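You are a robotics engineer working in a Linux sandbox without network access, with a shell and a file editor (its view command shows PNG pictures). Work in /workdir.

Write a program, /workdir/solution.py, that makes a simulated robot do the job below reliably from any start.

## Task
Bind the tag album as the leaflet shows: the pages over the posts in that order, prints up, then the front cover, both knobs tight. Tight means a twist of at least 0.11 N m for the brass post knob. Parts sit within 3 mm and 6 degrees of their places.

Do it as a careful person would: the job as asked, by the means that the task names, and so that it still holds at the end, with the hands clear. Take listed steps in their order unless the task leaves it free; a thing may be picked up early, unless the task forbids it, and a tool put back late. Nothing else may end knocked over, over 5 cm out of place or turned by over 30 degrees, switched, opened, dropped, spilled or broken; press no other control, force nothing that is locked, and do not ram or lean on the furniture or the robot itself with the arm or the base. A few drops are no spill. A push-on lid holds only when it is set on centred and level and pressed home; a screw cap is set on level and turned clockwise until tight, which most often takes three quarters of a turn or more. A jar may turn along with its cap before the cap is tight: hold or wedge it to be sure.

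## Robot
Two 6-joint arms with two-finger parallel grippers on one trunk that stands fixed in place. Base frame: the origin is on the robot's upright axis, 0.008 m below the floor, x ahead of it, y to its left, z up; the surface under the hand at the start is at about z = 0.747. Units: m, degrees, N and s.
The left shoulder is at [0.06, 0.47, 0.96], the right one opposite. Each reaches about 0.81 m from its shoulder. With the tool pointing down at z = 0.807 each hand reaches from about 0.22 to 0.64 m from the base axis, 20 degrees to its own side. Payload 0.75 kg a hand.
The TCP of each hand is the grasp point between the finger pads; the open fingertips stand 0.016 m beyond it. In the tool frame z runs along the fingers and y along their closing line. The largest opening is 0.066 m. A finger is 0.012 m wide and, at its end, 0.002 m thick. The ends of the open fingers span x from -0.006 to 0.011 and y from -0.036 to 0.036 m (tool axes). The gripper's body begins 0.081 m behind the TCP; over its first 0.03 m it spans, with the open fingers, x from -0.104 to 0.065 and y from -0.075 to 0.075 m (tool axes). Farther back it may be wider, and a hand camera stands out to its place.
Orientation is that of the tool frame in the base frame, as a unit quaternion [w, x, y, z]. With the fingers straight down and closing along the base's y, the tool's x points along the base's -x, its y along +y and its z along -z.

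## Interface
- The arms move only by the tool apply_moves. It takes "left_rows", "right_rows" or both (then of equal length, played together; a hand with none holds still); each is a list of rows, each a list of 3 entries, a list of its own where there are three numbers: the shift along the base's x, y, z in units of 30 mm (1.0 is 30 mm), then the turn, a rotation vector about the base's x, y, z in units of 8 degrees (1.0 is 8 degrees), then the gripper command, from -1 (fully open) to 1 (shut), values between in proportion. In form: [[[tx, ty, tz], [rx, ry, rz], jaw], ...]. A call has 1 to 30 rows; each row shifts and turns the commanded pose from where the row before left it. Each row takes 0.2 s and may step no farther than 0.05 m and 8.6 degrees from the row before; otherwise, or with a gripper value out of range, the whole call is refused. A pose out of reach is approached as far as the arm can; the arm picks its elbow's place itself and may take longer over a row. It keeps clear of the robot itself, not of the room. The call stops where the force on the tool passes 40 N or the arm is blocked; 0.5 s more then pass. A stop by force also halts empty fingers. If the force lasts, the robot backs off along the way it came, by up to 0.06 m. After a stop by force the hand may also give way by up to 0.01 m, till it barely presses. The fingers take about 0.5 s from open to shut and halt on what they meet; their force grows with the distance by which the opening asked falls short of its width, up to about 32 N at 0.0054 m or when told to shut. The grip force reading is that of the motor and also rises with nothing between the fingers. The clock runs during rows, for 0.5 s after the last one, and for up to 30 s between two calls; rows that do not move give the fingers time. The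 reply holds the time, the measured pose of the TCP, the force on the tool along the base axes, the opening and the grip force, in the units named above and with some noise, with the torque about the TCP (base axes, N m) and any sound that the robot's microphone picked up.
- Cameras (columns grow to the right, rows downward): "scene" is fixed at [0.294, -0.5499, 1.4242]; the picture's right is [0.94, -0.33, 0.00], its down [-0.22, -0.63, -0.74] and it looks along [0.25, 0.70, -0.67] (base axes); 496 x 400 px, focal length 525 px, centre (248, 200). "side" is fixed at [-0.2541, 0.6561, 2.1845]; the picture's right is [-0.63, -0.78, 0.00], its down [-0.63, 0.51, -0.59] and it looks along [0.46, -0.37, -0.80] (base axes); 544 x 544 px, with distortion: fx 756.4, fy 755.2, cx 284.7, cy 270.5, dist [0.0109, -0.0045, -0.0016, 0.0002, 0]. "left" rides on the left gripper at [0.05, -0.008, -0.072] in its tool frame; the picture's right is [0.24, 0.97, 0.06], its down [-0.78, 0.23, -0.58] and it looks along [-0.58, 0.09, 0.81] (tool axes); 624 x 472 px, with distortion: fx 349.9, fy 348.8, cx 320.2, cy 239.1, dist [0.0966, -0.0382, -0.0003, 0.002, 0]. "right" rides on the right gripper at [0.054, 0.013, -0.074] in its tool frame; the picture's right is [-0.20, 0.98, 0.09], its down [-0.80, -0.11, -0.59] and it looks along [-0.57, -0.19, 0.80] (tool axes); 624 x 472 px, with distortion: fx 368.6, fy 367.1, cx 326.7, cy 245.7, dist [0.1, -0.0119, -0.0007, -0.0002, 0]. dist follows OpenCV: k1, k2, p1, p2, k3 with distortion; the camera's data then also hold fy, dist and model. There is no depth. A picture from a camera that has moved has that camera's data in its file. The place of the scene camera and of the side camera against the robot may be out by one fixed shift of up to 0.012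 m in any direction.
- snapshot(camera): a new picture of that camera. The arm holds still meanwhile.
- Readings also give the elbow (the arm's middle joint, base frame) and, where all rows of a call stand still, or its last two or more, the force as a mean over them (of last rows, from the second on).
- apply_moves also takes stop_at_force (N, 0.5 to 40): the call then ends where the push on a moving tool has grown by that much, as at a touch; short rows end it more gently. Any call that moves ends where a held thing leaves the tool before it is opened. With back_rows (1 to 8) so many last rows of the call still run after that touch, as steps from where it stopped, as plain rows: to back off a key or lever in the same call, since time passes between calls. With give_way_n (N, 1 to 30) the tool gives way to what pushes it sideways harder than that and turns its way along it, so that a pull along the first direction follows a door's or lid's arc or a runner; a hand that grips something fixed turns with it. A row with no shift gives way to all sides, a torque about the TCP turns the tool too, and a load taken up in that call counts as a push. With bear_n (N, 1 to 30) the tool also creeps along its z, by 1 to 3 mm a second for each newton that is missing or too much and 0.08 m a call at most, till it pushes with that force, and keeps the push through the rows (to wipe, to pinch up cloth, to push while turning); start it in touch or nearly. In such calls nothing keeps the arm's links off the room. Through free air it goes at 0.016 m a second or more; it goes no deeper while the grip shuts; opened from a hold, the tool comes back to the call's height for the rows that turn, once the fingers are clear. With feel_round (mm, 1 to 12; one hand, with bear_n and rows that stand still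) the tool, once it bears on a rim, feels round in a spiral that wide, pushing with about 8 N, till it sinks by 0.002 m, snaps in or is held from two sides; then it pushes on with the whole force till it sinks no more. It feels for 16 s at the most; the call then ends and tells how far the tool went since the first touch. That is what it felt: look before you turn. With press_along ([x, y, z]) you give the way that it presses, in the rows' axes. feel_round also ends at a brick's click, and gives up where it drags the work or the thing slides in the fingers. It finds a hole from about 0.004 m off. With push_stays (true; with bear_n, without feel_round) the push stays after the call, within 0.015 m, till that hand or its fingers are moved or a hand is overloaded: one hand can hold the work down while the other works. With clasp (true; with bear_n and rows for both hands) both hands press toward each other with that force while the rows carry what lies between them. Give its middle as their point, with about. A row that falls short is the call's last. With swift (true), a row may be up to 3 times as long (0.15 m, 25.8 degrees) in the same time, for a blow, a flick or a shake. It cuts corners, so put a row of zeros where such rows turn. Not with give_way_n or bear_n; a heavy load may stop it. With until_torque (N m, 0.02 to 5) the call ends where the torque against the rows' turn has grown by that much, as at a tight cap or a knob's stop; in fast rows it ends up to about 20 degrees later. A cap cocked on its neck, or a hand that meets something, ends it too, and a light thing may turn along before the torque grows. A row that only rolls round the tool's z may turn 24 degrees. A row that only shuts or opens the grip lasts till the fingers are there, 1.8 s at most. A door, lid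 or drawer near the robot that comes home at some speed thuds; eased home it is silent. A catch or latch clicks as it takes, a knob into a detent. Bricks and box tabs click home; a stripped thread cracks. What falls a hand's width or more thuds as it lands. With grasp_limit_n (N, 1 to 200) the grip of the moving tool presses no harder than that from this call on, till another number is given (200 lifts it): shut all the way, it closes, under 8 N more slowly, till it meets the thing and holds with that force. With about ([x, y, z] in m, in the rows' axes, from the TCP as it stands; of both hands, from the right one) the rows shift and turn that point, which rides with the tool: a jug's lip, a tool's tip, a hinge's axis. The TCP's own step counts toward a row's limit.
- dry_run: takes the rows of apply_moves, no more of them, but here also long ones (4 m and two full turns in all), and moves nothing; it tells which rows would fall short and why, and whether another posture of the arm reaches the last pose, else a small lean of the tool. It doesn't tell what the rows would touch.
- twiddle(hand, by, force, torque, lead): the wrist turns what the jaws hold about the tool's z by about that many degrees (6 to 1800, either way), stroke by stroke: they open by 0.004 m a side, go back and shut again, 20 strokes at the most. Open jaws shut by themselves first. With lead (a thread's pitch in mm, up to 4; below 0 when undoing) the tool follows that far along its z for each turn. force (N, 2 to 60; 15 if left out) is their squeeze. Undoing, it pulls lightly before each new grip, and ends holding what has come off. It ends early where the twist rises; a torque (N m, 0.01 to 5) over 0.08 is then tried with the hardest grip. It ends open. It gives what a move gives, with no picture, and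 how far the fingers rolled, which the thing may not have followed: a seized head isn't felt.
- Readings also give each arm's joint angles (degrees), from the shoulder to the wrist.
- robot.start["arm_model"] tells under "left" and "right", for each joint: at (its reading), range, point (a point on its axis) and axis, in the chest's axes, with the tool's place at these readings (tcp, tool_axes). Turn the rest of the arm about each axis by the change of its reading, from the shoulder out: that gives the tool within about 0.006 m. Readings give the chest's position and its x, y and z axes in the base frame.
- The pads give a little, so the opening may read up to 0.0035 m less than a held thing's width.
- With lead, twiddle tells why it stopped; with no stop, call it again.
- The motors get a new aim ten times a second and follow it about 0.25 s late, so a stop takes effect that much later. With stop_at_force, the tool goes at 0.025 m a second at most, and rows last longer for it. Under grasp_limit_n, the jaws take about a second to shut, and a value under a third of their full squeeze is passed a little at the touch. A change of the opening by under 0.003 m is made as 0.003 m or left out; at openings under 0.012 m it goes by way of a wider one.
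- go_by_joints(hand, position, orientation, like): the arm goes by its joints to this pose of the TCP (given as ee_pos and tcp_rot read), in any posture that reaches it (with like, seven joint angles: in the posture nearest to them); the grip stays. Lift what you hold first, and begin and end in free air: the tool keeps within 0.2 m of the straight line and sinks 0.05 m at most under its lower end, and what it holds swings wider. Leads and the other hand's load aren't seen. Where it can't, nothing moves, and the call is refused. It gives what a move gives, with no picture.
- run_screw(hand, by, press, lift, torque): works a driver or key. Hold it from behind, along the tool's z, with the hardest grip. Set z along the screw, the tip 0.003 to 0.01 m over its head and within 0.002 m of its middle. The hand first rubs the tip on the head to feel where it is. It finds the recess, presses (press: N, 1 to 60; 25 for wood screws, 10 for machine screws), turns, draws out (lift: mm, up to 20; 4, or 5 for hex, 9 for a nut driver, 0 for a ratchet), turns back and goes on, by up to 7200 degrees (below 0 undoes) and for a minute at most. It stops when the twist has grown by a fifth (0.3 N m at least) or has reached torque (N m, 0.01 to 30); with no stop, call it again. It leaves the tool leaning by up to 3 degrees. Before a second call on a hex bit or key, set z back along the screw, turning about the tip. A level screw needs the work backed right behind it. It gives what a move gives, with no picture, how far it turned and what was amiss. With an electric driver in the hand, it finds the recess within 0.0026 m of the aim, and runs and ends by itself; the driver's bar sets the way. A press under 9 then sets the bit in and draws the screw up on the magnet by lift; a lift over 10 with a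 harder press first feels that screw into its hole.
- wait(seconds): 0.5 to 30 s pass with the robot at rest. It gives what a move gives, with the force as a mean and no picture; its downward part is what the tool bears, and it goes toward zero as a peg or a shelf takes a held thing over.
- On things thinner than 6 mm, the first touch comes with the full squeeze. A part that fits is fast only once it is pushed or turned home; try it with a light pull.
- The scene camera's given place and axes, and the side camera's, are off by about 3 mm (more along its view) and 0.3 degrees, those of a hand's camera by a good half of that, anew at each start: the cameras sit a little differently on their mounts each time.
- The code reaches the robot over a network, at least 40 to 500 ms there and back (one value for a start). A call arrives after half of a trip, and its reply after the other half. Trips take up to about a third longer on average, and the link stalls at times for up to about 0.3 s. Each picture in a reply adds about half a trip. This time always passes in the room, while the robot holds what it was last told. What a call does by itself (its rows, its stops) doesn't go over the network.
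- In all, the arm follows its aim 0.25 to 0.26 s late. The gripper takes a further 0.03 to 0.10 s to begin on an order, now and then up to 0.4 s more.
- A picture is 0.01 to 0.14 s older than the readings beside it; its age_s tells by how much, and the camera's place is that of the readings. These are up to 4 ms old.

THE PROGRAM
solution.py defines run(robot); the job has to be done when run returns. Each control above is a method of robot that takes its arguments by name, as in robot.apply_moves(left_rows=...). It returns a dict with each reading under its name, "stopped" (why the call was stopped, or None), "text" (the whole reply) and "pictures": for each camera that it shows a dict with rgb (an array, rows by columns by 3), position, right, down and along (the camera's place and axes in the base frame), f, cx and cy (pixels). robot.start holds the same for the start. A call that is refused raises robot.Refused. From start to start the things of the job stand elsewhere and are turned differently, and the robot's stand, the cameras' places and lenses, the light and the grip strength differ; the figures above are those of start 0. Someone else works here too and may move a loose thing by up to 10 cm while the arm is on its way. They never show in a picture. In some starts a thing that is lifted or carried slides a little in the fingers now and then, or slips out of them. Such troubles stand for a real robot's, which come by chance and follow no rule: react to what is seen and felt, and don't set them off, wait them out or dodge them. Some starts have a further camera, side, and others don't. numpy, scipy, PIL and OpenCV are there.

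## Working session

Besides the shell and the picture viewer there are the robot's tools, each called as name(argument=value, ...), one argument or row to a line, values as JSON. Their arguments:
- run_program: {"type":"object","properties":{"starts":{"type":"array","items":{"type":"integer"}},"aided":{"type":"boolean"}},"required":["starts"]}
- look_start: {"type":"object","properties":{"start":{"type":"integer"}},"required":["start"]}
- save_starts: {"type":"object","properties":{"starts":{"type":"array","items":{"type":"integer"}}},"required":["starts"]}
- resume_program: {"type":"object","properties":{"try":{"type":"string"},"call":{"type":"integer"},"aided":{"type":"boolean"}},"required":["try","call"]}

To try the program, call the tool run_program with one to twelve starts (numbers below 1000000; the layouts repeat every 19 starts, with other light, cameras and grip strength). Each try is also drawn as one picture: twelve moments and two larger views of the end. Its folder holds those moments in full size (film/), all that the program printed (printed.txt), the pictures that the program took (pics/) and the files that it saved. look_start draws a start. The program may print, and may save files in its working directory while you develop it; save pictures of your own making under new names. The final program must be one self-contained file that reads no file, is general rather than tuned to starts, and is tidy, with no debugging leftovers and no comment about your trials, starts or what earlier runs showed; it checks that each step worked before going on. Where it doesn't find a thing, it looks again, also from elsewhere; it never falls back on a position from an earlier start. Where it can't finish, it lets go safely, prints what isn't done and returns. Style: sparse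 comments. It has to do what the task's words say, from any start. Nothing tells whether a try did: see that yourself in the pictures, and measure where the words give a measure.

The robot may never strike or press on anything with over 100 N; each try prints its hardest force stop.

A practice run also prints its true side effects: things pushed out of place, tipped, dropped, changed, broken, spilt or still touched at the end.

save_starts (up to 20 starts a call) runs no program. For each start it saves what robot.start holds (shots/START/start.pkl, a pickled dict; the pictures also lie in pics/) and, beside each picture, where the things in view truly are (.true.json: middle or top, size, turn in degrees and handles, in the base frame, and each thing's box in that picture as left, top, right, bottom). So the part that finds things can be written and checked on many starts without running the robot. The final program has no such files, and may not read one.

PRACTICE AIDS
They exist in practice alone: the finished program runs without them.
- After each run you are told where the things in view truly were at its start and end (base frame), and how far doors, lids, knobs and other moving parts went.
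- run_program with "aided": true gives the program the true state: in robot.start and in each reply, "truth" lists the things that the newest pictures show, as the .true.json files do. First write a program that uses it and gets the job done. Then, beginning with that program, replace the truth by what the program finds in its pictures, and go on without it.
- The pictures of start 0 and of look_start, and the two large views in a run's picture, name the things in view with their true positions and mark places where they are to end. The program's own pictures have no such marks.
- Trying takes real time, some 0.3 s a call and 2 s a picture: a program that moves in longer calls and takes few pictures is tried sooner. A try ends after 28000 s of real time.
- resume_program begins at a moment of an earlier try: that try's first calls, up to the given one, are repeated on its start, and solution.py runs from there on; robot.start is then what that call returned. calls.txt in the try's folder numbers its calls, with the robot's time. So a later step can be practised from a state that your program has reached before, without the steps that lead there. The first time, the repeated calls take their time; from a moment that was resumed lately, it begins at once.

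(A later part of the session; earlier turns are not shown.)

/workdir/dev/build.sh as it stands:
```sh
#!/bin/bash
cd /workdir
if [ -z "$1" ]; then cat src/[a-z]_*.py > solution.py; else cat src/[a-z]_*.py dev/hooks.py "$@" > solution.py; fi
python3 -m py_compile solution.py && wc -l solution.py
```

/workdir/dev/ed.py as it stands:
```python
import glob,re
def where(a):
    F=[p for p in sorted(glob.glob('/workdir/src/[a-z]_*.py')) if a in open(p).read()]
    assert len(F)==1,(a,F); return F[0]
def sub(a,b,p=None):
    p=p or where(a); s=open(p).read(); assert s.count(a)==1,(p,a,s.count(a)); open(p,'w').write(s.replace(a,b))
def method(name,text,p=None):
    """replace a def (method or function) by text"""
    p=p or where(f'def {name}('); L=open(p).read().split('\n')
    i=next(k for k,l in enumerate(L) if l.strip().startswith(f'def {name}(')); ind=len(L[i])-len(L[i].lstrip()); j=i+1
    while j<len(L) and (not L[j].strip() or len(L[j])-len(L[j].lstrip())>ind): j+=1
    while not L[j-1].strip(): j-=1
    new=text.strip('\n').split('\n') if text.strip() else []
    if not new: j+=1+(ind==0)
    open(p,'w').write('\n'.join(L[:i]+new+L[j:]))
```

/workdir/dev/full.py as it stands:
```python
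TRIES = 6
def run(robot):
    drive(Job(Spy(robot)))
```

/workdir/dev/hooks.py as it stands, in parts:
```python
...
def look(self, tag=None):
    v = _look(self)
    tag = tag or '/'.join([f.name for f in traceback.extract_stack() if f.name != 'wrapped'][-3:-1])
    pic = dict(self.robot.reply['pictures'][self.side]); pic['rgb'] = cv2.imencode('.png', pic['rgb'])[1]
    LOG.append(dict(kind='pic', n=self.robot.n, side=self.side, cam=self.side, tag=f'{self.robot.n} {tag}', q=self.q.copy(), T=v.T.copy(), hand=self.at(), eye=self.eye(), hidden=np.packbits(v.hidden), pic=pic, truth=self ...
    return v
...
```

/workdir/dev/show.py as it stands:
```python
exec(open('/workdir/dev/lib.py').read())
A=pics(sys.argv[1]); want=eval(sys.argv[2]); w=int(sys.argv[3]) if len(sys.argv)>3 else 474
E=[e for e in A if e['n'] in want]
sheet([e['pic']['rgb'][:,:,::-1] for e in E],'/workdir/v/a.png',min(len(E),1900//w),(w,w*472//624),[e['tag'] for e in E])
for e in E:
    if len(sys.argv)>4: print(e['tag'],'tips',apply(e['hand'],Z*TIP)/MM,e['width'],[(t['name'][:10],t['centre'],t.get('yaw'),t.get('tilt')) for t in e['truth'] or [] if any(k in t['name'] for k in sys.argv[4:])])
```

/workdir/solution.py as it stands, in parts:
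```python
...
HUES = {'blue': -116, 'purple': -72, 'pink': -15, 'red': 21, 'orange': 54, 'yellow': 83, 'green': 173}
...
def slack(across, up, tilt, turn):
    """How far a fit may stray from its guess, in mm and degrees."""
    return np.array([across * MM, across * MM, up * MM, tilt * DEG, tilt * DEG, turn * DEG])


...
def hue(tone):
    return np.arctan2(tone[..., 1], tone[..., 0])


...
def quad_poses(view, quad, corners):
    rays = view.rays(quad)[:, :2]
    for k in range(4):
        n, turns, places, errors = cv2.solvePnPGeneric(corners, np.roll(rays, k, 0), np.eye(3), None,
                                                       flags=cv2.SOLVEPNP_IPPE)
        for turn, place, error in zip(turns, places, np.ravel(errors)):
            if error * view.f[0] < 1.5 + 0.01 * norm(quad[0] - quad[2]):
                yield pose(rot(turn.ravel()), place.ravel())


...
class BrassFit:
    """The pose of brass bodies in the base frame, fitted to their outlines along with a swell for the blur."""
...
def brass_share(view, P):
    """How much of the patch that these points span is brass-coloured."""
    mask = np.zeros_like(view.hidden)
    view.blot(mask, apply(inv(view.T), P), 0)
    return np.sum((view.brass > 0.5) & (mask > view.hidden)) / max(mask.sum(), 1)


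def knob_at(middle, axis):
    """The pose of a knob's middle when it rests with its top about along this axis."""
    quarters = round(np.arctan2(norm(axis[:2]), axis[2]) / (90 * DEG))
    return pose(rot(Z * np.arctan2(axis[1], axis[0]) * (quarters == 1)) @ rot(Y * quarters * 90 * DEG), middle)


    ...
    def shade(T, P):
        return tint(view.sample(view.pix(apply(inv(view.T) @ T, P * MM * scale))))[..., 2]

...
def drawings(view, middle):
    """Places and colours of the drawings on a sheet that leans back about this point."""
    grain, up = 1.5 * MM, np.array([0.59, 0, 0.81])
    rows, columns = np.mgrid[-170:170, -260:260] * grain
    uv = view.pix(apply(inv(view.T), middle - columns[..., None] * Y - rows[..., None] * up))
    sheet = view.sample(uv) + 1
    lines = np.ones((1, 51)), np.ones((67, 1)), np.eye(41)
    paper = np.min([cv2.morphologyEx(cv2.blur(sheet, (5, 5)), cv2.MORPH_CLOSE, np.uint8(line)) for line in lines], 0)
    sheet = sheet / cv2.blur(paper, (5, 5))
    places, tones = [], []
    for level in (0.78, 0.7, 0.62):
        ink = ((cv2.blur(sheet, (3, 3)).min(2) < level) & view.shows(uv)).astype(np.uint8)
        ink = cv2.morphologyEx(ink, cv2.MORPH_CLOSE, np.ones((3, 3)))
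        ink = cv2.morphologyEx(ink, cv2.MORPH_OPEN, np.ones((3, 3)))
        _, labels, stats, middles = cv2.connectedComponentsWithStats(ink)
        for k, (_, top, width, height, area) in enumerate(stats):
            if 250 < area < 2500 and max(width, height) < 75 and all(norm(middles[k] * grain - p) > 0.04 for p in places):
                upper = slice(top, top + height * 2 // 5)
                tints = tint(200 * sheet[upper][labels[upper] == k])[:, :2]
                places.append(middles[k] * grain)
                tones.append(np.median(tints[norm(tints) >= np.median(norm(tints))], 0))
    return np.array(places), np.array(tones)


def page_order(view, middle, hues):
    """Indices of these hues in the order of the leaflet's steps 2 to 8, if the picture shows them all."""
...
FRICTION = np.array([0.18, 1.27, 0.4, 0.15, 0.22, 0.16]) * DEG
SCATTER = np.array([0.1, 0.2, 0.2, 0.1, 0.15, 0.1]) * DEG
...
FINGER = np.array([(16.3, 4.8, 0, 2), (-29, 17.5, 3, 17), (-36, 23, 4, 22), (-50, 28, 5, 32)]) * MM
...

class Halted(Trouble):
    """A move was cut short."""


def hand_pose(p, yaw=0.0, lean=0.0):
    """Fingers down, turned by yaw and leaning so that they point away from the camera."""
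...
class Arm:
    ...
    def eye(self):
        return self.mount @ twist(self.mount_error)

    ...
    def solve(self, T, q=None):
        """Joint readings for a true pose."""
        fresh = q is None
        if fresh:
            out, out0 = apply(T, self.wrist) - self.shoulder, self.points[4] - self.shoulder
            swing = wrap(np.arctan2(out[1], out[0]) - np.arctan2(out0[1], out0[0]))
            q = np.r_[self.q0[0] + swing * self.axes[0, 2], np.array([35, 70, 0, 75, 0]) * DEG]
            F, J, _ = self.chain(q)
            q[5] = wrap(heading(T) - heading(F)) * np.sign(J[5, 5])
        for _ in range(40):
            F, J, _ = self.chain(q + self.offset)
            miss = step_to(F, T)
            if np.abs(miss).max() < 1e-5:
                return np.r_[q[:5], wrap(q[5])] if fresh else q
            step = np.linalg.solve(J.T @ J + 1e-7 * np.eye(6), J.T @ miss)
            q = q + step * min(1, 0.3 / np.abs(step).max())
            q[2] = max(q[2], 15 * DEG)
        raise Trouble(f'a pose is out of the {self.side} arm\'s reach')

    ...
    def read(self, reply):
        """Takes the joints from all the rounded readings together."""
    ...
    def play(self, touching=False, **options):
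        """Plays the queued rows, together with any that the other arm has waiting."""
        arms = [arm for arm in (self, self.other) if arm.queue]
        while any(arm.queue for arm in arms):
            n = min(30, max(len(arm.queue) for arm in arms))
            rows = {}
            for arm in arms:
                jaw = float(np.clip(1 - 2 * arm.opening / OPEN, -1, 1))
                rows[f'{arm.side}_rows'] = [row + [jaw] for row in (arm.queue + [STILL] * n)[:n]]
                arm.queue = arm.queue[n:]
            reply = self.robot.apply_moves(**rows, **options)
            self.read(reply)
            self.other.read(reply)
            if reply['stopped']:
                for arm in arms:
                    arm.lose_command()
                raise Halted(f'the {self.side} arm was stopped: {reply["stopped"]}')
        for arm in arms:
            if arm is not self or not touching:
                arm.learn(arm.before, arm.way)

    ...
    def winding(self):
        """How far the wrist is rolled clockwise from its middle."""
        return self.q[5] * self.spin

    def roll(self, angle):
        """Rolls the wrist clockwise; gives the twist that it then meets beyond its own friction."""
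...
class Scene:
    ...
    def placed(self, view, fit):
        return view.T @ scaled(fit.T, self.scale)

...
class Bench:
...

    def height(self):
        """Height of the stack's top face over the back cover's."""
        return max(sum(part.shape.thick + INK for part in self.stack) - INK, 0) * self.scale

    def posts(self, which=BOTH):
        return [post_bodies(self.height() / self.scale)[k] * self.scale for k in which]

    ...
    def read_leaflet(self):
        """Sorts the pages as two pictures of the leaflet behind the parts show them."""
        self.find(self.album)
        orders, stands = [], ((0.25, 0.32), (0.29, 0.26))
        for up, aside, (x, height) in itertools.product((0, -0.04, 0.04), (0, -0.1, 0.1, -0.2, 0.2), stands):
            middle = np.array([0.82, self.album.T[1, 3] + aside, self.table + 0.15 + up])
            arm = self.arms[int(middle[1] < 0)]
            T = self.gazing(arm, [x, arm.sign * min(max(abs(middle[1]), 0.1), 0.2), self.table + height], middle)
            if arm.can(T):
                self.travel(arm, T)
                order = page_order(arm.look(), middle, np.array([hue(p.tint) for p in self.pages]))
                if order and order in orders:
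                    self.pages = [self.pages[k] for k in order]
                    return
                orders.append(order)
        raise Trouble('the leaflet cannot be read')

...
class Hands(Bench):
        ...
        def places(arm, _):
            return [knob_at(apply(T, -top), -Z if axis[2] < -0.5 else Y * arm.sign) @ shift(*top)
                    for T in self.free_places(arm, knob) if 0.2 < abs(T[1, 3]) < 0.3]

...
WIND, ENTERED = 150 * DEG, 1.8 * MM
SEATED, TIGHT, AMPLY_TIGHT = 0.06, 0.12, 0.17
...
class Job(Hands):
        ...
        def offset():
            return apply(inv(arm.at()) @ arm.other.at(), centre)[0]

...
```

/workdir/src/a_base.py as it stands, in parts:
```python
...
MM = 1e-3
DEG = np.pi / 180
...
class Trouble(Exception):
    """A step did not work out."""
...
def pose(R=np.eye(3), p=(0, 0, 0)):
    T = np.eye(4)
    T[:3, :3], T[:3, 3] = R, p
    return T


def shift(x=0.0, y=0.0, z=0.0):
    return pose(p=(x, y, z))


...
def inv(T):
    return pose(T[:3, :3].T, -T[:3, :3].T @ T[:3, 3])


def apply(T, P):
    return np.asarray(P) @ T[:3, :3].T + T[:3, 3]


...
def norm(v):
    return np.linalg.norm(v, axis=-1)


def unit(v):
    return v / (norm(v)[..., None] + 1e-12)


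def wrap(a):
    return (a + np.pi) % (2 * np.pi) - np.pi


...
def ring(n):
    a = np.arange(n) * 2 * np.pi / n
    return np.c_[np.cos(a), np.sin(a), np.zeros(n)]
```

```bash
cd /workdir && awk 'length>120{print FILENAME": "$0}' src/*.py
```

```text
src/b_vision.py:         _, _, stats, middles = cv2.connectedComponentsWithStats(((view.brass > level) & (view.hidden == 0)).astype(np.uint8))
src/b_vision.py:         T = min((knob_at(fit.T[:3, 3], way) for way in ring(72)[:36]), key=lambda T: np.abs(np.diff(shade(T, ribs))).mean())
src/b_vision.py:             if 250 < area < 2500 and max(width, height) < 75 and all(norm(middles[k] * grain - p) > 0.04 for p in places):
src/c_arm.py:         P = self.lag_cov * np.outer(fade, fade) + (1 - kept ** 2) * np.diag(np.r_[np.zeros(9), 1.3 * SCATTER, 0.05 * FRICTION] ** 2)
src/c_arm.py:             cuts = [[(x, side * (width / 2 + y), z) for x in (-half, half) for y in faces] for z, half, *faces in FINGER]
src/e_bench.py:         misses = np.abs(wrap(np.array([hue(p.tint) for p in self.pages])[:, None] - np.array(list(HUES.values())) * DEG))
src/e_bench.py:         return pose(Rotation.align_vectors([ray, np.cross(Z, ray)], [unit(strip), X])[0].as_matrix(), eye) @ inv(arm.eye())
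src/e_bench.py:         places = {p: self.album.T if p in self.stack else p.T for p in self.pages if p not in self.stack[:-2]} | {part: T}
src/e_bench.py:         if length > 4 * MM and posts.hits.min() > 13 and all(brass_share(view, apply(posts.T, P)) > 0.08 for P in bodies):
src/f_hands.py:         options = itertools.product([*range(0, 47, 2), -10, -20, -30] if any_way else range(0, 13, 2), offsets, skews, (-1, 1))
src/g_job.py:         fits = [BrassFit(views, self.posts(which), shift(*d) @ self.album.T, slack(3, 0.4, 0.1, 1.5), (14, 8, 5, 3, 3), above)
src/g_job.py:         while best < AMPLY_TIGHT and len(twists) < 12 and abs(offset() - start) < 1.8 * MM and arm.winding() < WIND + 8 * DEG:
```

```bash
cd /workdir && python3 - <<'E'
exec(open('/workdir/dev/ed.py').read())
sub('''        _, _, stats, middles = cv2.connectedComponentsWithStats(((view.brass > level) & (view.hidden == 0)).astype(np.uint8))
''','''        _, _, stats, middles = cv2.connectedComponentsWithStats(np.uint8((view.brass > level) & (view.hidden == 0)))
''')
sub('''        T = min((knob_at(fit.T[:3, 3], way) for way in ring(72)[:36]), key=lambda T: np.abs(np.diff(shade(T, ribs))).mean())
''','''        poses = [knob_at(fit.T[:3, 3], way) for way in ring(72)[:36]]
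        T = min(poses, key=lambda T: np.abs(np.diff(shade(T, ribs))).mean())
''')
sub('''        for k, (_, top, width, height, area) in enumerate(stats):
            if 250 < area < 2500 and max(width, height) < 75 and all(norm(middles[k] * grain - p) > 0.04 for p in places):
''','''        for k, (_, top, width, height, area) in enumerate(stats):
            place = middles[k] * grain
            if 250 < area < 2500 and max(width, height) < 75 and all(norm(place - p) > 0.04 for p in places):
''')
sub("places.append(middles[k] * grain)","places.append(place)")
sub('''        P = self.lag_cov * np.outer(fade, fade) + (1 - kept ** 2) * np.diag(np.r_[np.zeros(9), 1.3 * SCATTER, 0.05 * FRICTION] ** 2)
''','''        drift = np.r_[np.zeros(9), 1.3 * SCATTER, 0.05 * FRICTION]
        P = self.lag_cov * np.outer(fade, fade) + (1 - kept ** 2) * np.diag(drift ** 2)
''')
sub('''            cuts = [[(x, side * (width / 2 + y), z) for x in (-half, half) for y in faces] for z, half, *faces in FINGER]
''','''            cuts = [[(x, side * (width / 2 + y), z) for x in (-half, half) for y in ys] for z, half, *ys in FINGER]
''')
sub('''        misses = np.abs(wrap(np.array([hue(p.tint) for p in self.pages])[:, None] - np.array(list(HUES.values())) * DEG))
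''','''        misses = np.abs(wrap(self.hues()[:, None] - np.array(list(HUES.values())) * DEG))
''')
sub("page_order(arm.look(), middle, np.array([hue(p.tint) for p in self.pages]))","page_order(arm.look(), middle, self.hues())")
sub('''    def height(self):
''','''    def hues(self):
        return np.array([hue(page.tint) for page in self.pages])

    def height(self):
''')
sub('''        return pose(Rotation.align_vectors([ray, np.cross(Z, ray)], [unit(strip), X])[0].as_matrix(), eye) @ inv(arm.eye())
''','''        turn, _ = Rotation.align_vectors([ray, np.cross(Z, ray)], [unit(strip), X])
        return pose(turn.as_matrix(), eye) @ inv(arm.eye())
''')
sub('''        places = {p: self.album.T if p in self.stack else p.T for p in self.pages if p not in self.stack[:-2]} | {part: T}
        here = self.scene.placed(view, fit)[:2, 3]
''','''        places = {p: self.album.T if p in self.stack else p.T for p in self.pages if p not in self.stack[:-2]}
        places[part], here = T, self.scene.placed(view, fit)[:2, 3]
''')
sub('''        if length > 4 * MM and posts.hits.min() > 13 and all(brass_share(view, apply(posts.T, P)) > 0.08 for P in bodies):
''','''        brass = min(brass_share(view, apply(posts.T, P)) for P in bodies)
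        if length > 4 * MM and posts.hits.min() > 13 and brass > 0.08:
''')
sub('''        options = itertools.product([*range(0, 47, 2), -10, -20, -30] if any_way else range(0, 13, 2), offsets, skews, (-1, 1))
''','''        leans = [*range(0, 47, 2), -10, -20, -30] if any_way else range(0, 13, 2)
        options = itertools.product(leans, offsets, skews, (-1, 1))
''')
sub('''        fits = [BrassFit(views, self.posts(which), shift(*d) @ self.album.T, slack(3, 0.4, 0.1, 1.5), (14, 8, 5, 3, 3), above)
                for d in (np.zeros(3), *ring(6) * 4 * MM)]
''','''        guesses = [self.album.T] + [shift(*d) @ self.album.T for d in ring(6) * 4 * MM]
        fits = [BrassFit(views, self.posts(which), T, slack(3, 0.4, 0.1, 1.5), (14, 8, 5, 3, 3), above) for T in guesses]
''')
sub('''        while best < AMPLY_TIGHT and len(twists) < 12 and abs(offset() - start) < 1.8 * MM and arm.winding() < WIND + 8 * DEG:
            twists.append(arm.roll(4 * DEG))
''','''        for _ in range(11):
            if best >= AMPLY_TIGHT or abs(offset() - start) > 1.8 * MM or arm.winding() > WIND + 8 * DEG:
                break
            twists.append(arm.roll(4 * DEG))
''')
sub('''class Halted(Trouble):
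    """A move was cut short."""


''','')
sub("raise Halted(","raise Trouble(")
sub("        n, turns, places, errors =","        _, turns, places, errors =")
p='/workdir/src/a_base.py'; s=open(p).read().rstrip('\n')+'\n\n'; open(p,'w').write(s)
E
awk 'length>120{print FILENAME": "length": "$0}' src/*.py; dev/build.sh; python3 -m pyflakes solution.py 2>&1 | head; python3 -m pycodestyle --max-line-length=121 solution.py 2>&1 | head; dev/build.sh dev/full.py; grep -n "note(" dev/hooks.py | cut -c1-170
```

```text
src/g_job.py: 121:         fits = [BrassFit(views, self.posts(which), T, slack(3, 0.4, 0.1, 1.5), (14, 8, 5, 3, 3), above) for T in guesses]
1840 solution.py
python3.13: No module named pyflakes
python3.13: No module named pycodestyle
1940 solution.py
22:def note(*a):
52:after(Job, 'tighten', lambda s, r, n, arm, *a: note('twist %.3f' % r, arm.side[0], n, 'steps', SPY.last[arm.side + '_gripper_force']))
66:    if 'a pose is out' not in a[0] or not any(f.name == 'can' for f in traceback.extract_stack()): note('TROUBLE', a[0][:70], [f.name for f in traceback.extract_stack(
91:                if k == 0: note( 's %.3f' % job.scale)
92:                if k == 1: note(''.join(key(p)[:2] for p in job.pages))
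93:        note('DONE')
95:        note('GAVE UP', e)
```

```bash
cd /workdir && python3 - <<'E'
exec(open('/workdir/dev/ed.py').read())
sub('''        guesses = [self.album.T] + [shift(*d) @ self.album.T for d in ring(6) * 4 * MM]
''','''        poses = [self.album.T] + [shift(*d) @ self.album.T for d in ring(6) * 4 * MM]
''')
sub("above) for T in guesses]","above) for T in poses]")
E
dev/build.sh dev/full.py; python3 -c "
for s in (20014,20001,20002,20003,20004,20005,20006,20007,20021,20040): print(s,s%19)"
```

```text
1940 solution.py
20014 7
20001 13
20002 14
20003 15
20004 16
20005 17
20006 18
20007 0
20021 14
20040 14
```

run_program(
  starts=[20001,20002,20003,20004,20006,20007,20008,20016],
)

```text
start 20001: the program ran to its end; ended at 1246 s after 793 calls; force stops 0; side effects: none; picture: runs/042_start20001/film.png
truly, at the start (base frame, m): album back cover middle [0.509, 0.032, 0.773], turned -10.0 degrees; blue album page middle [0.519, 0.209, 0.768], turned -58.0 degrees; yellow album page middle [0.626, -0.108, 0.767], turned 90.0 degrees; red album page middle [0.614, -0.202, 0.767], turned -71.0 degrees; green album page middle [0.631, 0.326, 0.768], turned -90.0 degrees; pink album page middle [0.645, 0.222, 0.768], turned 107.0 degrees; purple album page middle [0.506, 0.309, 0.768], turned -42.0 degrees; orange album page middle [0.481, -0.093, 0.767], turned 85.0 degrees; album front cover middle [0.473, -0.186, 0.767], turned 85.0 degrees; brass post knob middle [0.598, -0.268, 0.763], turned -170.0 degrees; brass post knob middle [0.486, -0.258, 0.763], turned 123.0 degrees; yellow t-shirt middle [0.367, -0.639, 0.777], its own corners (two of the hem, then the upper outer ends) [[0.429, -0.657, 0.75], [0.401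, -0.57, 0.75], [0.371, -0.543, 0.75], [0.41, -0.721, 0.75]], the middle of its top edge [0.267, -0.617, 0.75], 20% lying open
truly, at the end (base frame, m): album back cover middle [0.283, -0.004, 0.773], turned -4.0 degrees; blue album page middle [0.283, 0.0, 0.756], turned -4.0 degrees; yellow album page middle [0.283, 0.0, 0.76], turned -4.0 degrees; red album page middle [0.283, 0.001, 0.765], turned -4.0 degrees; green album page middle [0.282, -0.001, 0.769], turned -4.0 degrees; pink album page middle [0.283, 0.0, 0.774], turned -5.0 degrees; purple album page middle [0.283, 0.0, 0.778], turned -5.0 degrees; orange album page middle [0.283, -0.001, 0.782], turned -5.0 degrees; album front cover middle [0.282, -0.004, 0.787], turned -5.0 degrees; brass post knob middle [0.266, 0.028, 0.797], turned -9.0 degrees; brass post knob middle [0.262, -0.034, 0.797], turned -67.0 degrees; page board middle [0.576, 0.265, 0.757], turned -83.0 degrees; cover board middle [0.541, -0.178, 0.757], turned -96.0 degrees; yellow t-shirt middle [0.367, -0.639, 0.777], its own corners (two of the hem, then the upper outer ends) [[0.429, -0.657, 0.75], [0.401, -0.57, 0.75], [0.371, -0.543, 0.75], [0.41, -0.721, 0.75]], the middle of its top edge [0.267, -0.617, 0.75], 20% lying open
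32 s 0.993
37 blyeregrpipuor
528 twist 0.155 l 12 steps 21.0
546 twist 0.185 l 7 steps 20.9
766 twist 0.168 r 11 steps 21.2
785 twist 0.146 r 10 steps 21.0
793 DONE

start 20002: the program ran to its end; ended at 1128 s after 806 calls; force stops 0; side effects: none; picture: runs/042_start20002/film.png
truly, at the start (base frame, m): album back cover middle [0.48, 0.092, 0.762], turned 95.0 degrees; blue album page middle [0.596, 0.339, 0.757], turned 102.0 degrees; yellow album page middle [0.61, 0.239, 0.757], turned 99.0 degrees; red album page middle [0.607, -0.16, 0.755], turned -69.0 degrees; green album page middle [0.461, 0.318, 0.757], turned -71.0 degrees; pink album page middle [0.457, -0.184, 0.755], turned -74.0 degrees; purple album page middle [0.444, -0.085, 0.755], turned 78.0 degrees; orange album page middle [0.475, 0.214, 0.757], turned 114.0 degrees; album front cover middle [0.588, -0.059, 0.756], turned 101.0 degrees; brass post knob middle [0.585, -0.26, 0.752], turned -171.0 degrees; brass post knob middle [0.505, -0.273, 0.752], turned 73.0 degrees; cover board middle [0.528, -0.153, 0.745], turned -81.0 degrees; page board middle [0.531, 0.275, 0.746], turned -80.0 degrees
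truly, at the end (base frame, m): album back cover middle [0.29, 0.007, 0.761], turned -2.0 degrees; blue album page middle [0.291, 0.012, 0.744], turned -2.0 degrees; yellow album page middle [0.29, 0.011, 0.749], turned -2.0 degrees; red album page middle [0.291, 0.011, 0.753], turned -1.0 degrees; green album page middle [0.29, 0.012, 0.757], turned -2.0 degrees; pink album page middle [0.29, 0.011, 0.762], turned -2.0 degrees; purple album page middle [0.291, 0.012, 0.766], turned -1.0 degrees; orange album page middle [0.29, 0.01, 0.771], turned -2.0 degrees; album front cover middle [0.29, 0.007, 0.775], turned -2.0 degrees; brass post knob middle [0.273, 0.039, 0.785], turned 68.0 degrees; brass post knob middle [0.271, -0.023, 0.785], turned -51.0 degrees; page board middle [0.531, 0.275, 0.746], turned -80.0 degrees; cover board middle [0.527, -0.153, 0.745], turned -81.0 degrees; yellow t-shirt middle [0.331, -0.615, 0.765], its own corners (two of the hem, then the upper outer ends) [[0.394, -0.633, 0.739], [0.366, -0.546, 0.739], [0.336, -0.519, 0.738], [0.375, -0.697, 0.738]], the middle of its top edge [0.232, -0.593, 0.739], 20% lying open
33 s 0.990
41 blyeregrpipuor
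51 TROUBLE the left arm was stopped: stopped in row 10 (left hand): the held thin ['go', 'follow', 'play']
53 TROUBLE the back cover is not in the hand ['free_hands', 'put', 'in_hand']
546 twist 0.250 l 2 steps 32.7
563 TROUBLE a knob has moved ['fetch', 'take', 'seize']
798 twist 0.235 r 2 steps 33.1
806 DONE

start 20003: the program ran to its end; ended at 621 s after 358 calls; force stops 0; side effects: tj front is still touched; picture: runs/042_start20003/film.png
truly, at the start (base frame, m): album back cover middle [0.474, 0.016, 0.761], turned -167.0 degrees; blue album page middle [0.609, -0.188, 0.755], turned -97.0 degrees; yellow album page middle [0.526, 0.25, 0.753], turned -63.0 degrees; red album page middle [0.51, 0.15, 0.753], turned 86.0 degrees; green album page middle [0.483, -0.167, 0.755], turned 79.0 degrees; pink album page middle [0.637, 0.123, 0.753], turned 73.0 degrees; purple album page middle [0.595, -0.287, 0.755], turned -90.0 degrees; orange album page middle [0.464, -0.262, 0.755], turned -110.0 degrees; album front cover middle [0.667, 0.217, 0.754], turned -100.0 degrees; brass post knob middle [0.539, -0.368, 0.751], turned 176.0 degrees; brass post knob middle [0.459, -0.334, 0.751], turned -110.0 degrees; page board middle [0.582, 0.183, 0.743], turned -102.0 degrees; cover board middle [0.531, -0.258, 0.744], turned -99.0 degrees
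truly, at the end (base frame, m): album back cover middle [0.304, -0.004, 0.761], turned -89.0 degrees; blue album page middle [0.308, -0.004, 0.743], turned -89.0 degrees; yellow album page middle [0.309, -0.003, 0.748], turned -89.0 degrees; red album page middle [0.307, -0.004, 0.752], turned -89.0 degrees; green album page middle [0.309, -0.002, 0.757], turned -89.0 degrees; pink album page middle [0.309, -0.004, 0.762], turned -89.0 degrees; purple album page middle [0.308, -0.003, 0.767], turned -90.0 degrees; orange album page middle [0.309, -0.003, 0.771], turned -89.0 degrees; album front cover middle [0.274, 0.154, 0.738], turned 90.0 degrees; brass post knob middle [0.539, -0.368, 0.751], turned 176.0 degrees; brass post knob middle [0.459, -0.334, 0.751], turned -110.0 degrees; cover board middle [0.531, -0.258, 0.744], turned -99.0 degrees; page board middle [0.582, 0.184, 0.743], turned -102.0 degrees; yellow t-shirt middle [0.292, -0.697, 0.763], its own corners (two of the hem, then the upper outer ends) [[0.353, -0.721, 0.737], [0.332, -0.632, 0.737], [0.305, -0.602, 0.736], [0.328, -0.783, 0.736]], the middle of its top edge [0.195, -0.667, 0.737], 20% lying open
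32 s 1.056
37 blyeregrpipuor
311 TROUBLE the fingers do not get down beside the front cover ['fetch', 'take', 'seize']
320 TROUBLE the fingers do not get down beside the front cover ['carry', 'take', 'seize']
330 TROUBLE the fingers do not get down beside the front cover ['carry', 'take', 'seize']
339 TROUBLE the fingers do not get down beside the front cover ['carry', 'take', 'seize']
349 TROUBLE the fingers do not get down beside the front cover ['carry', 'take', 'seize']
358 TROUBLE the fingers do not get down beside the front cover ['carry', 'take', 'seize']
358 GAVE UP the fingers do not get down beside the front cover

start 20004: the program ran to its end; ended at 1160 s after 827 calls; force stops 0; side effects: none; picture: runs/042_start20004/film.png
truly, at the start (base frame, m): album back cover middle [0.514, -0.048, 0.77], turned -38.0 degrees; blue album page middle [0.66, -0.185, 0.763], turned 85.0 degrees; yellow album page middle [0.51, -0.264, 0.763], turned -81.0 degrees; red album page middle [0.639, 0.159, 0.761], turned -78.0 degrees; green album page middle [0.489, 0.14, 0.761], turned 87.0 degrees; pink album page middle [0.625, 0.253, 0.761], turned -59.0 degrees; purple album page middle [0.52, -0.178, 0.763], turned -83.0 degrees; orange album page middle [0.658, -0.276, 0.763], turned 104.0 degrees; album front cover middle [0.478, 0.236, 0.762], turned -70.0 degrees; brass post knob middle [0.631, -0.333, 0.76], turned -175.0 degrees; brass post knob middle [0.51, -0.319, 0.76], turned 35.0 degrees; page board middle [0.552, 0.198, 0.751], turned -84.0 degrees; cover board middle [0.581, -0.258, 0.752], turned -94.0 degrees
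truly, at the end (base frame, m): album back cover middle [0.286, -0.002, 0.77], turned 0.0 degrees; blue album page middle [0.285, 0.002, 0.752], turned 0.0 degrees; yellow album page middle [0.286, 0.003, 0.756], turned 1.0 degrees; red album page middle [0.286, 0.003, 0.761], turned 1.0 degrees; green album page middle [0.286, 0.004, 0.766], turned 1.0 degrees; pink album page middle [0.285, 0.002, 0.771], turned 0.0 degrees; purple album page middle [0.285, 0.003, 0.775], turned 0.0 degrees; orange album page middle [0.285, 0.002, 0.78], turned 0.0 degrees; album front cover middle [0.285, -0.002, 0.785], turned 0.0 degrees; brass post knob middle [0.266, 0.031, 0.795], turned 39.0 degrees; brass post knob middle [0.266, -0.035, 0.795], turned -122.0 degrees; cover board middle [0.581, -0.258, 0.752], turned -94.0 degrees; page board middle [0.552, 0.198, 0.751], turned -84.0 degrees; yellow t-shirt middle [0.412, -0.725, 0.772], its own corners (two of the hem, then the upper outer ends) [[0.476, -0.739, 0.746], [0.443, -0.654, 0.746], [0.411, -0.628, 0.745], [0.461, -0.804, 0.745]], the middle of its top edge [0.312, -0.709, 0.746], 20% lying open
32 s 1.060
36 blyeregrpipuor
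347 TROUBLE a knob has moved ['fetch', 'take', 'seize']
580 twist 0.175 l 4 steps 22.2
819 twist 0.220 r 2 steps 21.8
827 DONE

start 20006: the program ran to its end; ended at 1074 s after 754 calls; force stops 0; side effects: none; picture: runs/042_start20006/film.png
truly, at the start (base frame, m): album back cover middle [0.471, 0.068, 0.759], turned 57.0 degrees; blue album page middle [0.627, 0.283, 0.752], turned -104.0 degrees; yellow album page middle [0.615, -0.067, 0.752], turned -56.0 degrees; red album page middle [0.493, 0.312, 0.752], turned 73.0 degrees; green album page middle [0.603, 0.186, 0.752], turned 71.0 degrees; pink album page middle [0.517, -0.221, 0.752], turned -66.0 degrees; purple album page middle [0.483, -0.122, 0.752], turned 94.0 degrees; orange album page middle [0.468, 0.22, 0.752], turned -84.0 degrees; album front cover middle [0.65, -0.166, 0.753], turned -79.0 degrees; brass post knob middle [0.647, -0.283, 0.749], turned -105.0 degrees; brass post knob middle [0.599, -0.268, 0.749], turned 54.0 degrees; page board middle [0.545, 0.252, 0.741], turned -102.0 degrees; cover board middle [0.575, -0.181, 0.741], turned -71.0 degrees
truly, at the end (base frame, m): album back cover middle [0.281, 0.001, 0.759], turned -2.0 degrees; blue album page middle [0.281, 0.004, 0.74], turned -2.0 degrees; yellow album page middle [0.281, 0.005, 0.745], turned -2.0 degrees; red album page middle [0.281, 0.005, 0.75], turned -2.0 degrees; green album page middle [0.28, 0.004, 0.755], turned -2.0 degrees; pink album page middle [0.281, 0.005, 0.759], turned -1.0 degrees; purple album page middle [0.281, 0.004, 0.764], turned -1.0 degrees; orange album page middle [0.28, 0.004, 0.769], turned -2.0 degrees; album front cover middle [0.28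, 0.001, 0.774], turned -2.0 degrees; brass post knob middle [0.262, 0.034, 0.784], turned 24.0 degrees; brass post knob middle [0.26, -0.032, 0.784], turned -167.0 degrees; page board middle [0.545, 0.252, 0.741], turned -102.0 degrees; cover board middle [0.575, -0.181, 0.741], turned -71.0 degrees; yellow t-shirt middle [0.445, -0.657, 0.761], its own corners (two of the hem, then the upper outer ends) [[0.51, -0.668, 0.734], [0.472, -0.584, 0.734], [0.439, -0.561, 0.734], [0.498, -0.734, 0.734]], the middle of its top edge [0.344, -0.647, 0.734], 20% lying open
33 s 1.060
38 blyeregrpipuor
321 TROUBLE a knob has moved ['carry', 'take', 'seize']
518 twist 0.042 l 12 steps 33.3
527 twist 0.276 l 2 steps 33.5
552 TROUBLE the fingers do not get down beside a knob ['carry', 'take', 'seize']
746 twist 0.211 r 2 steps 33.1
754 DONE

start 20007: the program ran to its end; ended at 1111 s after 781 calls; force stops 0; side effects: none; picture: runs/042_start20007/film.png
truly, at the start (base frame, m): album back cover middle [0.51, 0.073, 0.772], turned 124.0 degrees; blue album page middle [0.486, -0.161, 0.765], turned 119.0 degrees; yellow album page middle [0.476, -0.06, 0.765], turned 75.0 degrees; red album page middle [0.626, -0.045, 0.765], turned -77.0 degrees; green album page middle [0.613, 0.261, 0.765], turned -90.0 degrees; pink album page middle [0.607, 0.359, 0.765], turned 109.0 degrees; purple album page middle [0.485, 0.252, 0.765], turned -67.0 degrees; orange album page middle [0.482, 0.344, 0.765], turned -73.0 degrees; album front cover middle [0.638, -0.142, 0.765], turned -65.0 degrees; brass post knob middle [0.62, -0.217, 0.762], turned -108.0 degrees; brass post knob middle [0.534, -0.206, 0.762], turned 126.0 degrees; cover board middle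 [0.561, -0.139, 0.755], turned -83.0 degrees; page board middle [0.546, 0.304, 0.755], turned -86.0 degrees
truly, at the end (base frame, m): album back cover middle [0.283, 0.008, 0.772], turned -2.0 degrees; blue album page middle [0.283, 0.011, 0.754], turned -2.0 degrees; yellow album page middle [0.283, 0.012, 0.759], turned -1.0 degrees; red album page middle [0.283, 0.011, 0.763], turned -2.0 degrees; green album page middle [0.282, 0.012, 0.768], turned -2.0 degrees; pink album page middle [0.283, 0.013, 0.772], turned -2.0 degrees; purple album page middle [0.282, 0.012, 0.776], turned -2.0 degrees; orange album page middle [0.282, 0.012, 0.781], turned -2.0 degrees; album front cover middle [0.282, 0.008, 0.785], turned -1.0 degrees; brass post knob middle [0.264, -0.022, 0.795], turned -164.0 degrees; brass post knob middle [0.266, 0.039, 0.795], turned 77.0 degrees; page board middle [0.546, 0.304, 0.755], turned -86.0 degrees; cover board middle [0.561, -0.139, 0.755], turned -83.0 degrees; yellow t-shirt middle [0.431, -0.614, 0.775], its own corners (two of the hem, then the upper outer ends) [[0.496, -0.625, 0.749], [0.459, -0.541, 0.749], [0.426, -0.517, 0.749], [0.483, -0.691, 0.749]], the middle of its top edge [0.33, -0.602, 0.749], 20% lying open
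33 s 0.974
38 blyeregrpipuor
501 twist 0.193 l 6 steps 22.3
544 TROUBLE a knob has moved ['fetch', 'take', 'seize']
555 TROUBLE a knob has moved ['fetch', 'take', 'seize']
773 twist 0.170 r 10 steps 21.6
781 DONE

start 20008: the program ran to its end; ended at 1114 s after 881 calls; force stops 0; side effects: none; picture: runs/042_start20008/film.png
truly, at the start (base frame, m): album back cover middle [0.516, -0.005, 0.762], turned 48.0 degrees; blue album page middle [0.584, 0.138, 0.756], turned 76.0 degrees; yellow album page middle [0.63, -0.261, 0.758], turned 76.0 degrees; red album page middle [0.618, -0.17, 0.758], turned -81.0 degrees; green album page middle [0.442, 0.231, 0.756], turned -90.0 degrees; pink album page middle [0.478, -0.282, 0.758], turned -77.0 degrees; purple album page middle [0.478, -0.18, 0.758], turned 71.0 degrees; orange album page middle [0.449, 0.125, 0.756], turned 86.0 degrees; album front cover middle [0.578, 0.243, 0.756], turned -102.0 degrees; brass post knob middle [0.627, -0.325, 0.754], turned -12.0 degrees; brass post knob middle [0.527, -0.363, 0.754], turned -145.0 degrees; yellow t-shirt middle [0.41, -0.741, 0.766], its own corners (two of the hem, then the upper outer ends) [[0.474, -0.753, 0.74], [0.438, -0.668, 0.74], [0.405, -0.644, 0.74], [0.461, -0.818, 0.74]], the middle of its top edge [0.309, -0.729, 0.74], 20% lying open; page board middle [0.512, 0.186, 0.746], turned -87.0 degrees
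truly, at the end (base frame, m): album back cover middle [0.288, 0.005, 0.762], turned 0.0 degrees; blue album page middle [0.288, 0.009, 0.745], turned 0.0 degrees; yellow album page middle [0.288, 0.008, 0.75], turned 0.0 degrees; red album page middle [0.288, 0.008, 0.754], turned 0.0 degrees; green album page middle [0.288, 0.009, 0.758], turned 0.0 degrees; pink album page middle [0.288, 0.008, 0.763], turned 0.0 degrees; purple album page middle [0.289, 0.008, 0.767], turned 0.0 degrees; orange album page middle [0.287, 0.008, 0.771], turned 0.0 degrees; album front cover middle [0.287, 0.004, 0.776], turned 0.0 degrees; brass post knob middle [0.27, -0.025, 0.785], turned 108.0 degrees; brass post knob middle [0.27, 0.035, 0.785], turned -19.0 degrees; cover board middle [0.552, -0.26, 0.747], turned -84.0 degrees; page board middle [0.512, 0.186, 0.746], turned -87.0 degrees; yellow t-shirt middle [0.41, -0.741, 0.766], its own corners (two of the hem, then the upper outer ends) [[0.474, -0.753, 0.74], [0.438, -0.668, 0.74], [0.405, -0.644, 0.74], [0.461, -0.818, 0.74]], the middle of its top edge [0.309, -0.729, 0.74], 20% lying open
32 s 0.967
36 blyeregrpipuor
496 twist 0.041 l 12 steps 22.5
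563 twist 0.151 l 12 steps 22.0
582 twist 0.145 l 12 steps 22.0
851 twist 0.162 r 12 steps 22.3
873 twist 0.154 r 12 steps 22.2
881 DONE

start 20016: the program ran to its end; ended at 1202 s after 820 calls; force stops 0; side effects: none; picture: runs/042_start20016/film.png
truly, at the start (base frame, m): album back cover middle [0.509, 0.129, 0.77], turned -103.0 degrees; blue album page middle [0.44, 0.246, 0.764], turned -110.0 degrees; yellow album page middle [0.595, -0.088, 0.764], turned -77.0 degrees; red album page middle [0.588, 0.229, 0.764], turned 94.0 degrees; green album page middle [0.602, -0.19, 0.764], turned 115.0 degrees; pink album page middle [0.451, 0.336, 0.764], turned 84.0 degrees; purple album page middle [0.594, 0.335, 0.764], turned -96.0 degrees; orange album page middle [0.461, -0.091, 0.764], turned 91.0 degrees; album front cover middle [0.464, -0.2, 0.764], turned -106.0 degrees; brass post knob middle [0.607, -0.26, 0.761], turned -91.0 degrees; brass post knob middle [0.466, -0.275, 0.761], turned 106.0 degrees; cover board middle [0.533, -0.179, 0.754], turned -87.0 degrees; page board middle [0.514, 0.287, 0.754], turned -95.0 degrees
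truly, at the end (base frame, m): album back cover middle [0.29, 0.001, 0.77], turned -5.0 degrees; blue album page middle [0.289, 0.005, 0.753], turned -5.0 degrees; yellow album page middle [0.29, 0.005, 0.757], turned -5.0 degrees; red album page middle [0.29, 0.005, 0.762], turned -5.0 degrees; green album page middle [0.289, 0.005, 0.766], turned -5.0 degrees; pink album page middle [0.29, 0.005, 0.77], turned -5.0 degrees; purple album page middle [0.289, 0.005, 0.775], turned -6.0 degrees; orange album page middle [0.289, 0.004, 0.779], turned -6.0 degrees; album front cover middle [0.289, 0.001, 0.784], turned -5.0 degrees; brass post knob middle [0.274, 0.034, 0.793], turned -77.0 degrees; brass post knob middle [0.268, -0.028, 0.793], turned 151.0 degrees; page board middle [0.514, 0.287, 0.754], turned -95.0 degrees; cover board middle [0.533, -0.179, 0.754], turned -87.0 degrees; yellow t-shirt middle [0.377, -0.629, 0.773], its own corners (two of the hem, then the upper outer ends) [[0.441, -0.644, 0.747], [0.408, -0.558, 0.747], [0.376, -0.533, 0.747], [0.425, -0.709, 0.747]], the middle of its top edge [0.276, -0.613, 0.747], 20% lying open
33 s 0.990
38 blyeregrpipuor
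489 twist 0.059 l 12 steps 33.3
563 twist 0.121 l 12 steps 33.1
575 twist 0.231 l 2 steps 32.9
812 twist 0.189 r 2 steps 32.3
820 DONE
```

```bash
cd /workdir; awk '$1>=270 && $1<=332 || /==/' runs/042_start20003/trace.txt | cut -c1-190 | tail -52; python3 dev/show.py 042_start20003 "range(296,322)" 420
```

```text
== 0 finding the parts call 2 clock 0.0
== 1 reading the leaflet call 32 clock 45.7
== 2 laying the blue page call 37 clock 54.0
== 3 laying the yellow page call 99 clock 165.8
== 4 laying the red page call 128 clock 220.4
== 5 laying the green page call 157 clock 273.0
== 6 laying the pink page call 187 clock 328.1
== 7 laying the purple page call 233 clock 406.3
== 8 laying the orange page call 259 clock 448.9
   271 in_hand True 0.0563 [ 0.62 -0.23  6.11] up [0.   0.93] [307.73 -27.3  803.95] yaw -88.7 tilt 0.9 []
   273 in_hand True 0.0563 [ 0.58 -0.27  6.19] up [-0.01  0.93] [340.77 -26.51 800.79] yaw -89.1 tilt 0.1 []
   273 posts calls 5 [309.35   0.98 739.83] yaw -88.1 tilt 0.0 (array([42, 18]), 0.6) []
   274 aim calls 0 [-0.62  0.41  0.16]
   275 swing miss -0.0 z 790.6
   276 aim calls 1 [-0.62 -0.05  0.16]
   277 swing miss -0.9 z 779.3 True
   278 in_hand True 0.0563 [ 0.63 -0.26  6.13] up [-0.03  0.76] [309.03  -0.92 783.65] yaw -88.2 tilt 0.9 []
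   283 spot right the orange page [309.44   0.43 772.54] yaw -88.1 tilt 0.0 []
== 9 laying the front cover call 283 clock 491.2
   285 spot left the front cover [669.13 225.38 753.56] yaw -99.6 tilt 0.0 []
   287 aim calls 0 [ 0.06 -0.02  0.12]
   288 spot left the front cover [668.91 225.29 753.79] yaw -99.6 tilt 0.0 []
   289 swing miss -1.4 z 745.1 True
   293 in_hand True 0.0584 [-35.95  -0.05  14.33] up [-11.31   0.09] [280.51 150.07 815.68] yaw 90.0 tilt 0.6 []
   295 swing miss 0.4 z 755.7 True
   296 swing miss -1.6 z 740.5 True
   297 swing miss 7.6 z 736.6 True
   302 spot left the back cover [309.7    1.02 739.98] yaw -88.1 tilt 0.0 []
   304 spot left the front cover [282.27 145.61 738.92] yaw 89.6 tilt 0.0 []
   307 aim calls 1 [-0.34 -0.15  0.53]
   308 spot left the front cover [281.95 145.69 739.07] yaw 89.7 tilt 0.0 []
   309 swing miss 8.0 z 739.7 True
   310 swing miss 10.3 z 739.6 True
   311 swing miss 12.8 z 739.6 True
311 TROUBLE the fingers do not get down beside the front cover ['fetch', 'take', 'seize']
   314 spot left the front cover [280.61 148.81 739.44] yaw 90.3 tilt 0.0 []
   316 aim calls 0 [ 0.59  0.52 -0.24]
   317 spot left the front cover [280.93 149.05 739.47] yaw 90.4 tilt 0.0 []
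   318 swing miss 8.2 z 740.4 True
   319 swing miss 10.7 z 740.4 True
   320 swing miss 13.0 z 740.2 True
320 TROUBLE the fingers do not get down beside the front cover ['carry', 'take', 'seize']
   323 spot left the front cover [279.42 150.34 738.14] yaw 90.3 tilt 0.0 []
   326 aim calls 1 [-0.    0.59  0.11]
   327 spot left the front cover [279.6  150.53 738.47] yaw 90.2 tilt 0.0 []
   328 swing miss 8.3 z 739.5 True
   329 swing miss 10.7 z 739.4 True
   330 swing miss 13.2 z 739.4 True
330 TROUBLE the fingers do not get down beside the front cover ['carry', 'take', 'seize']
```

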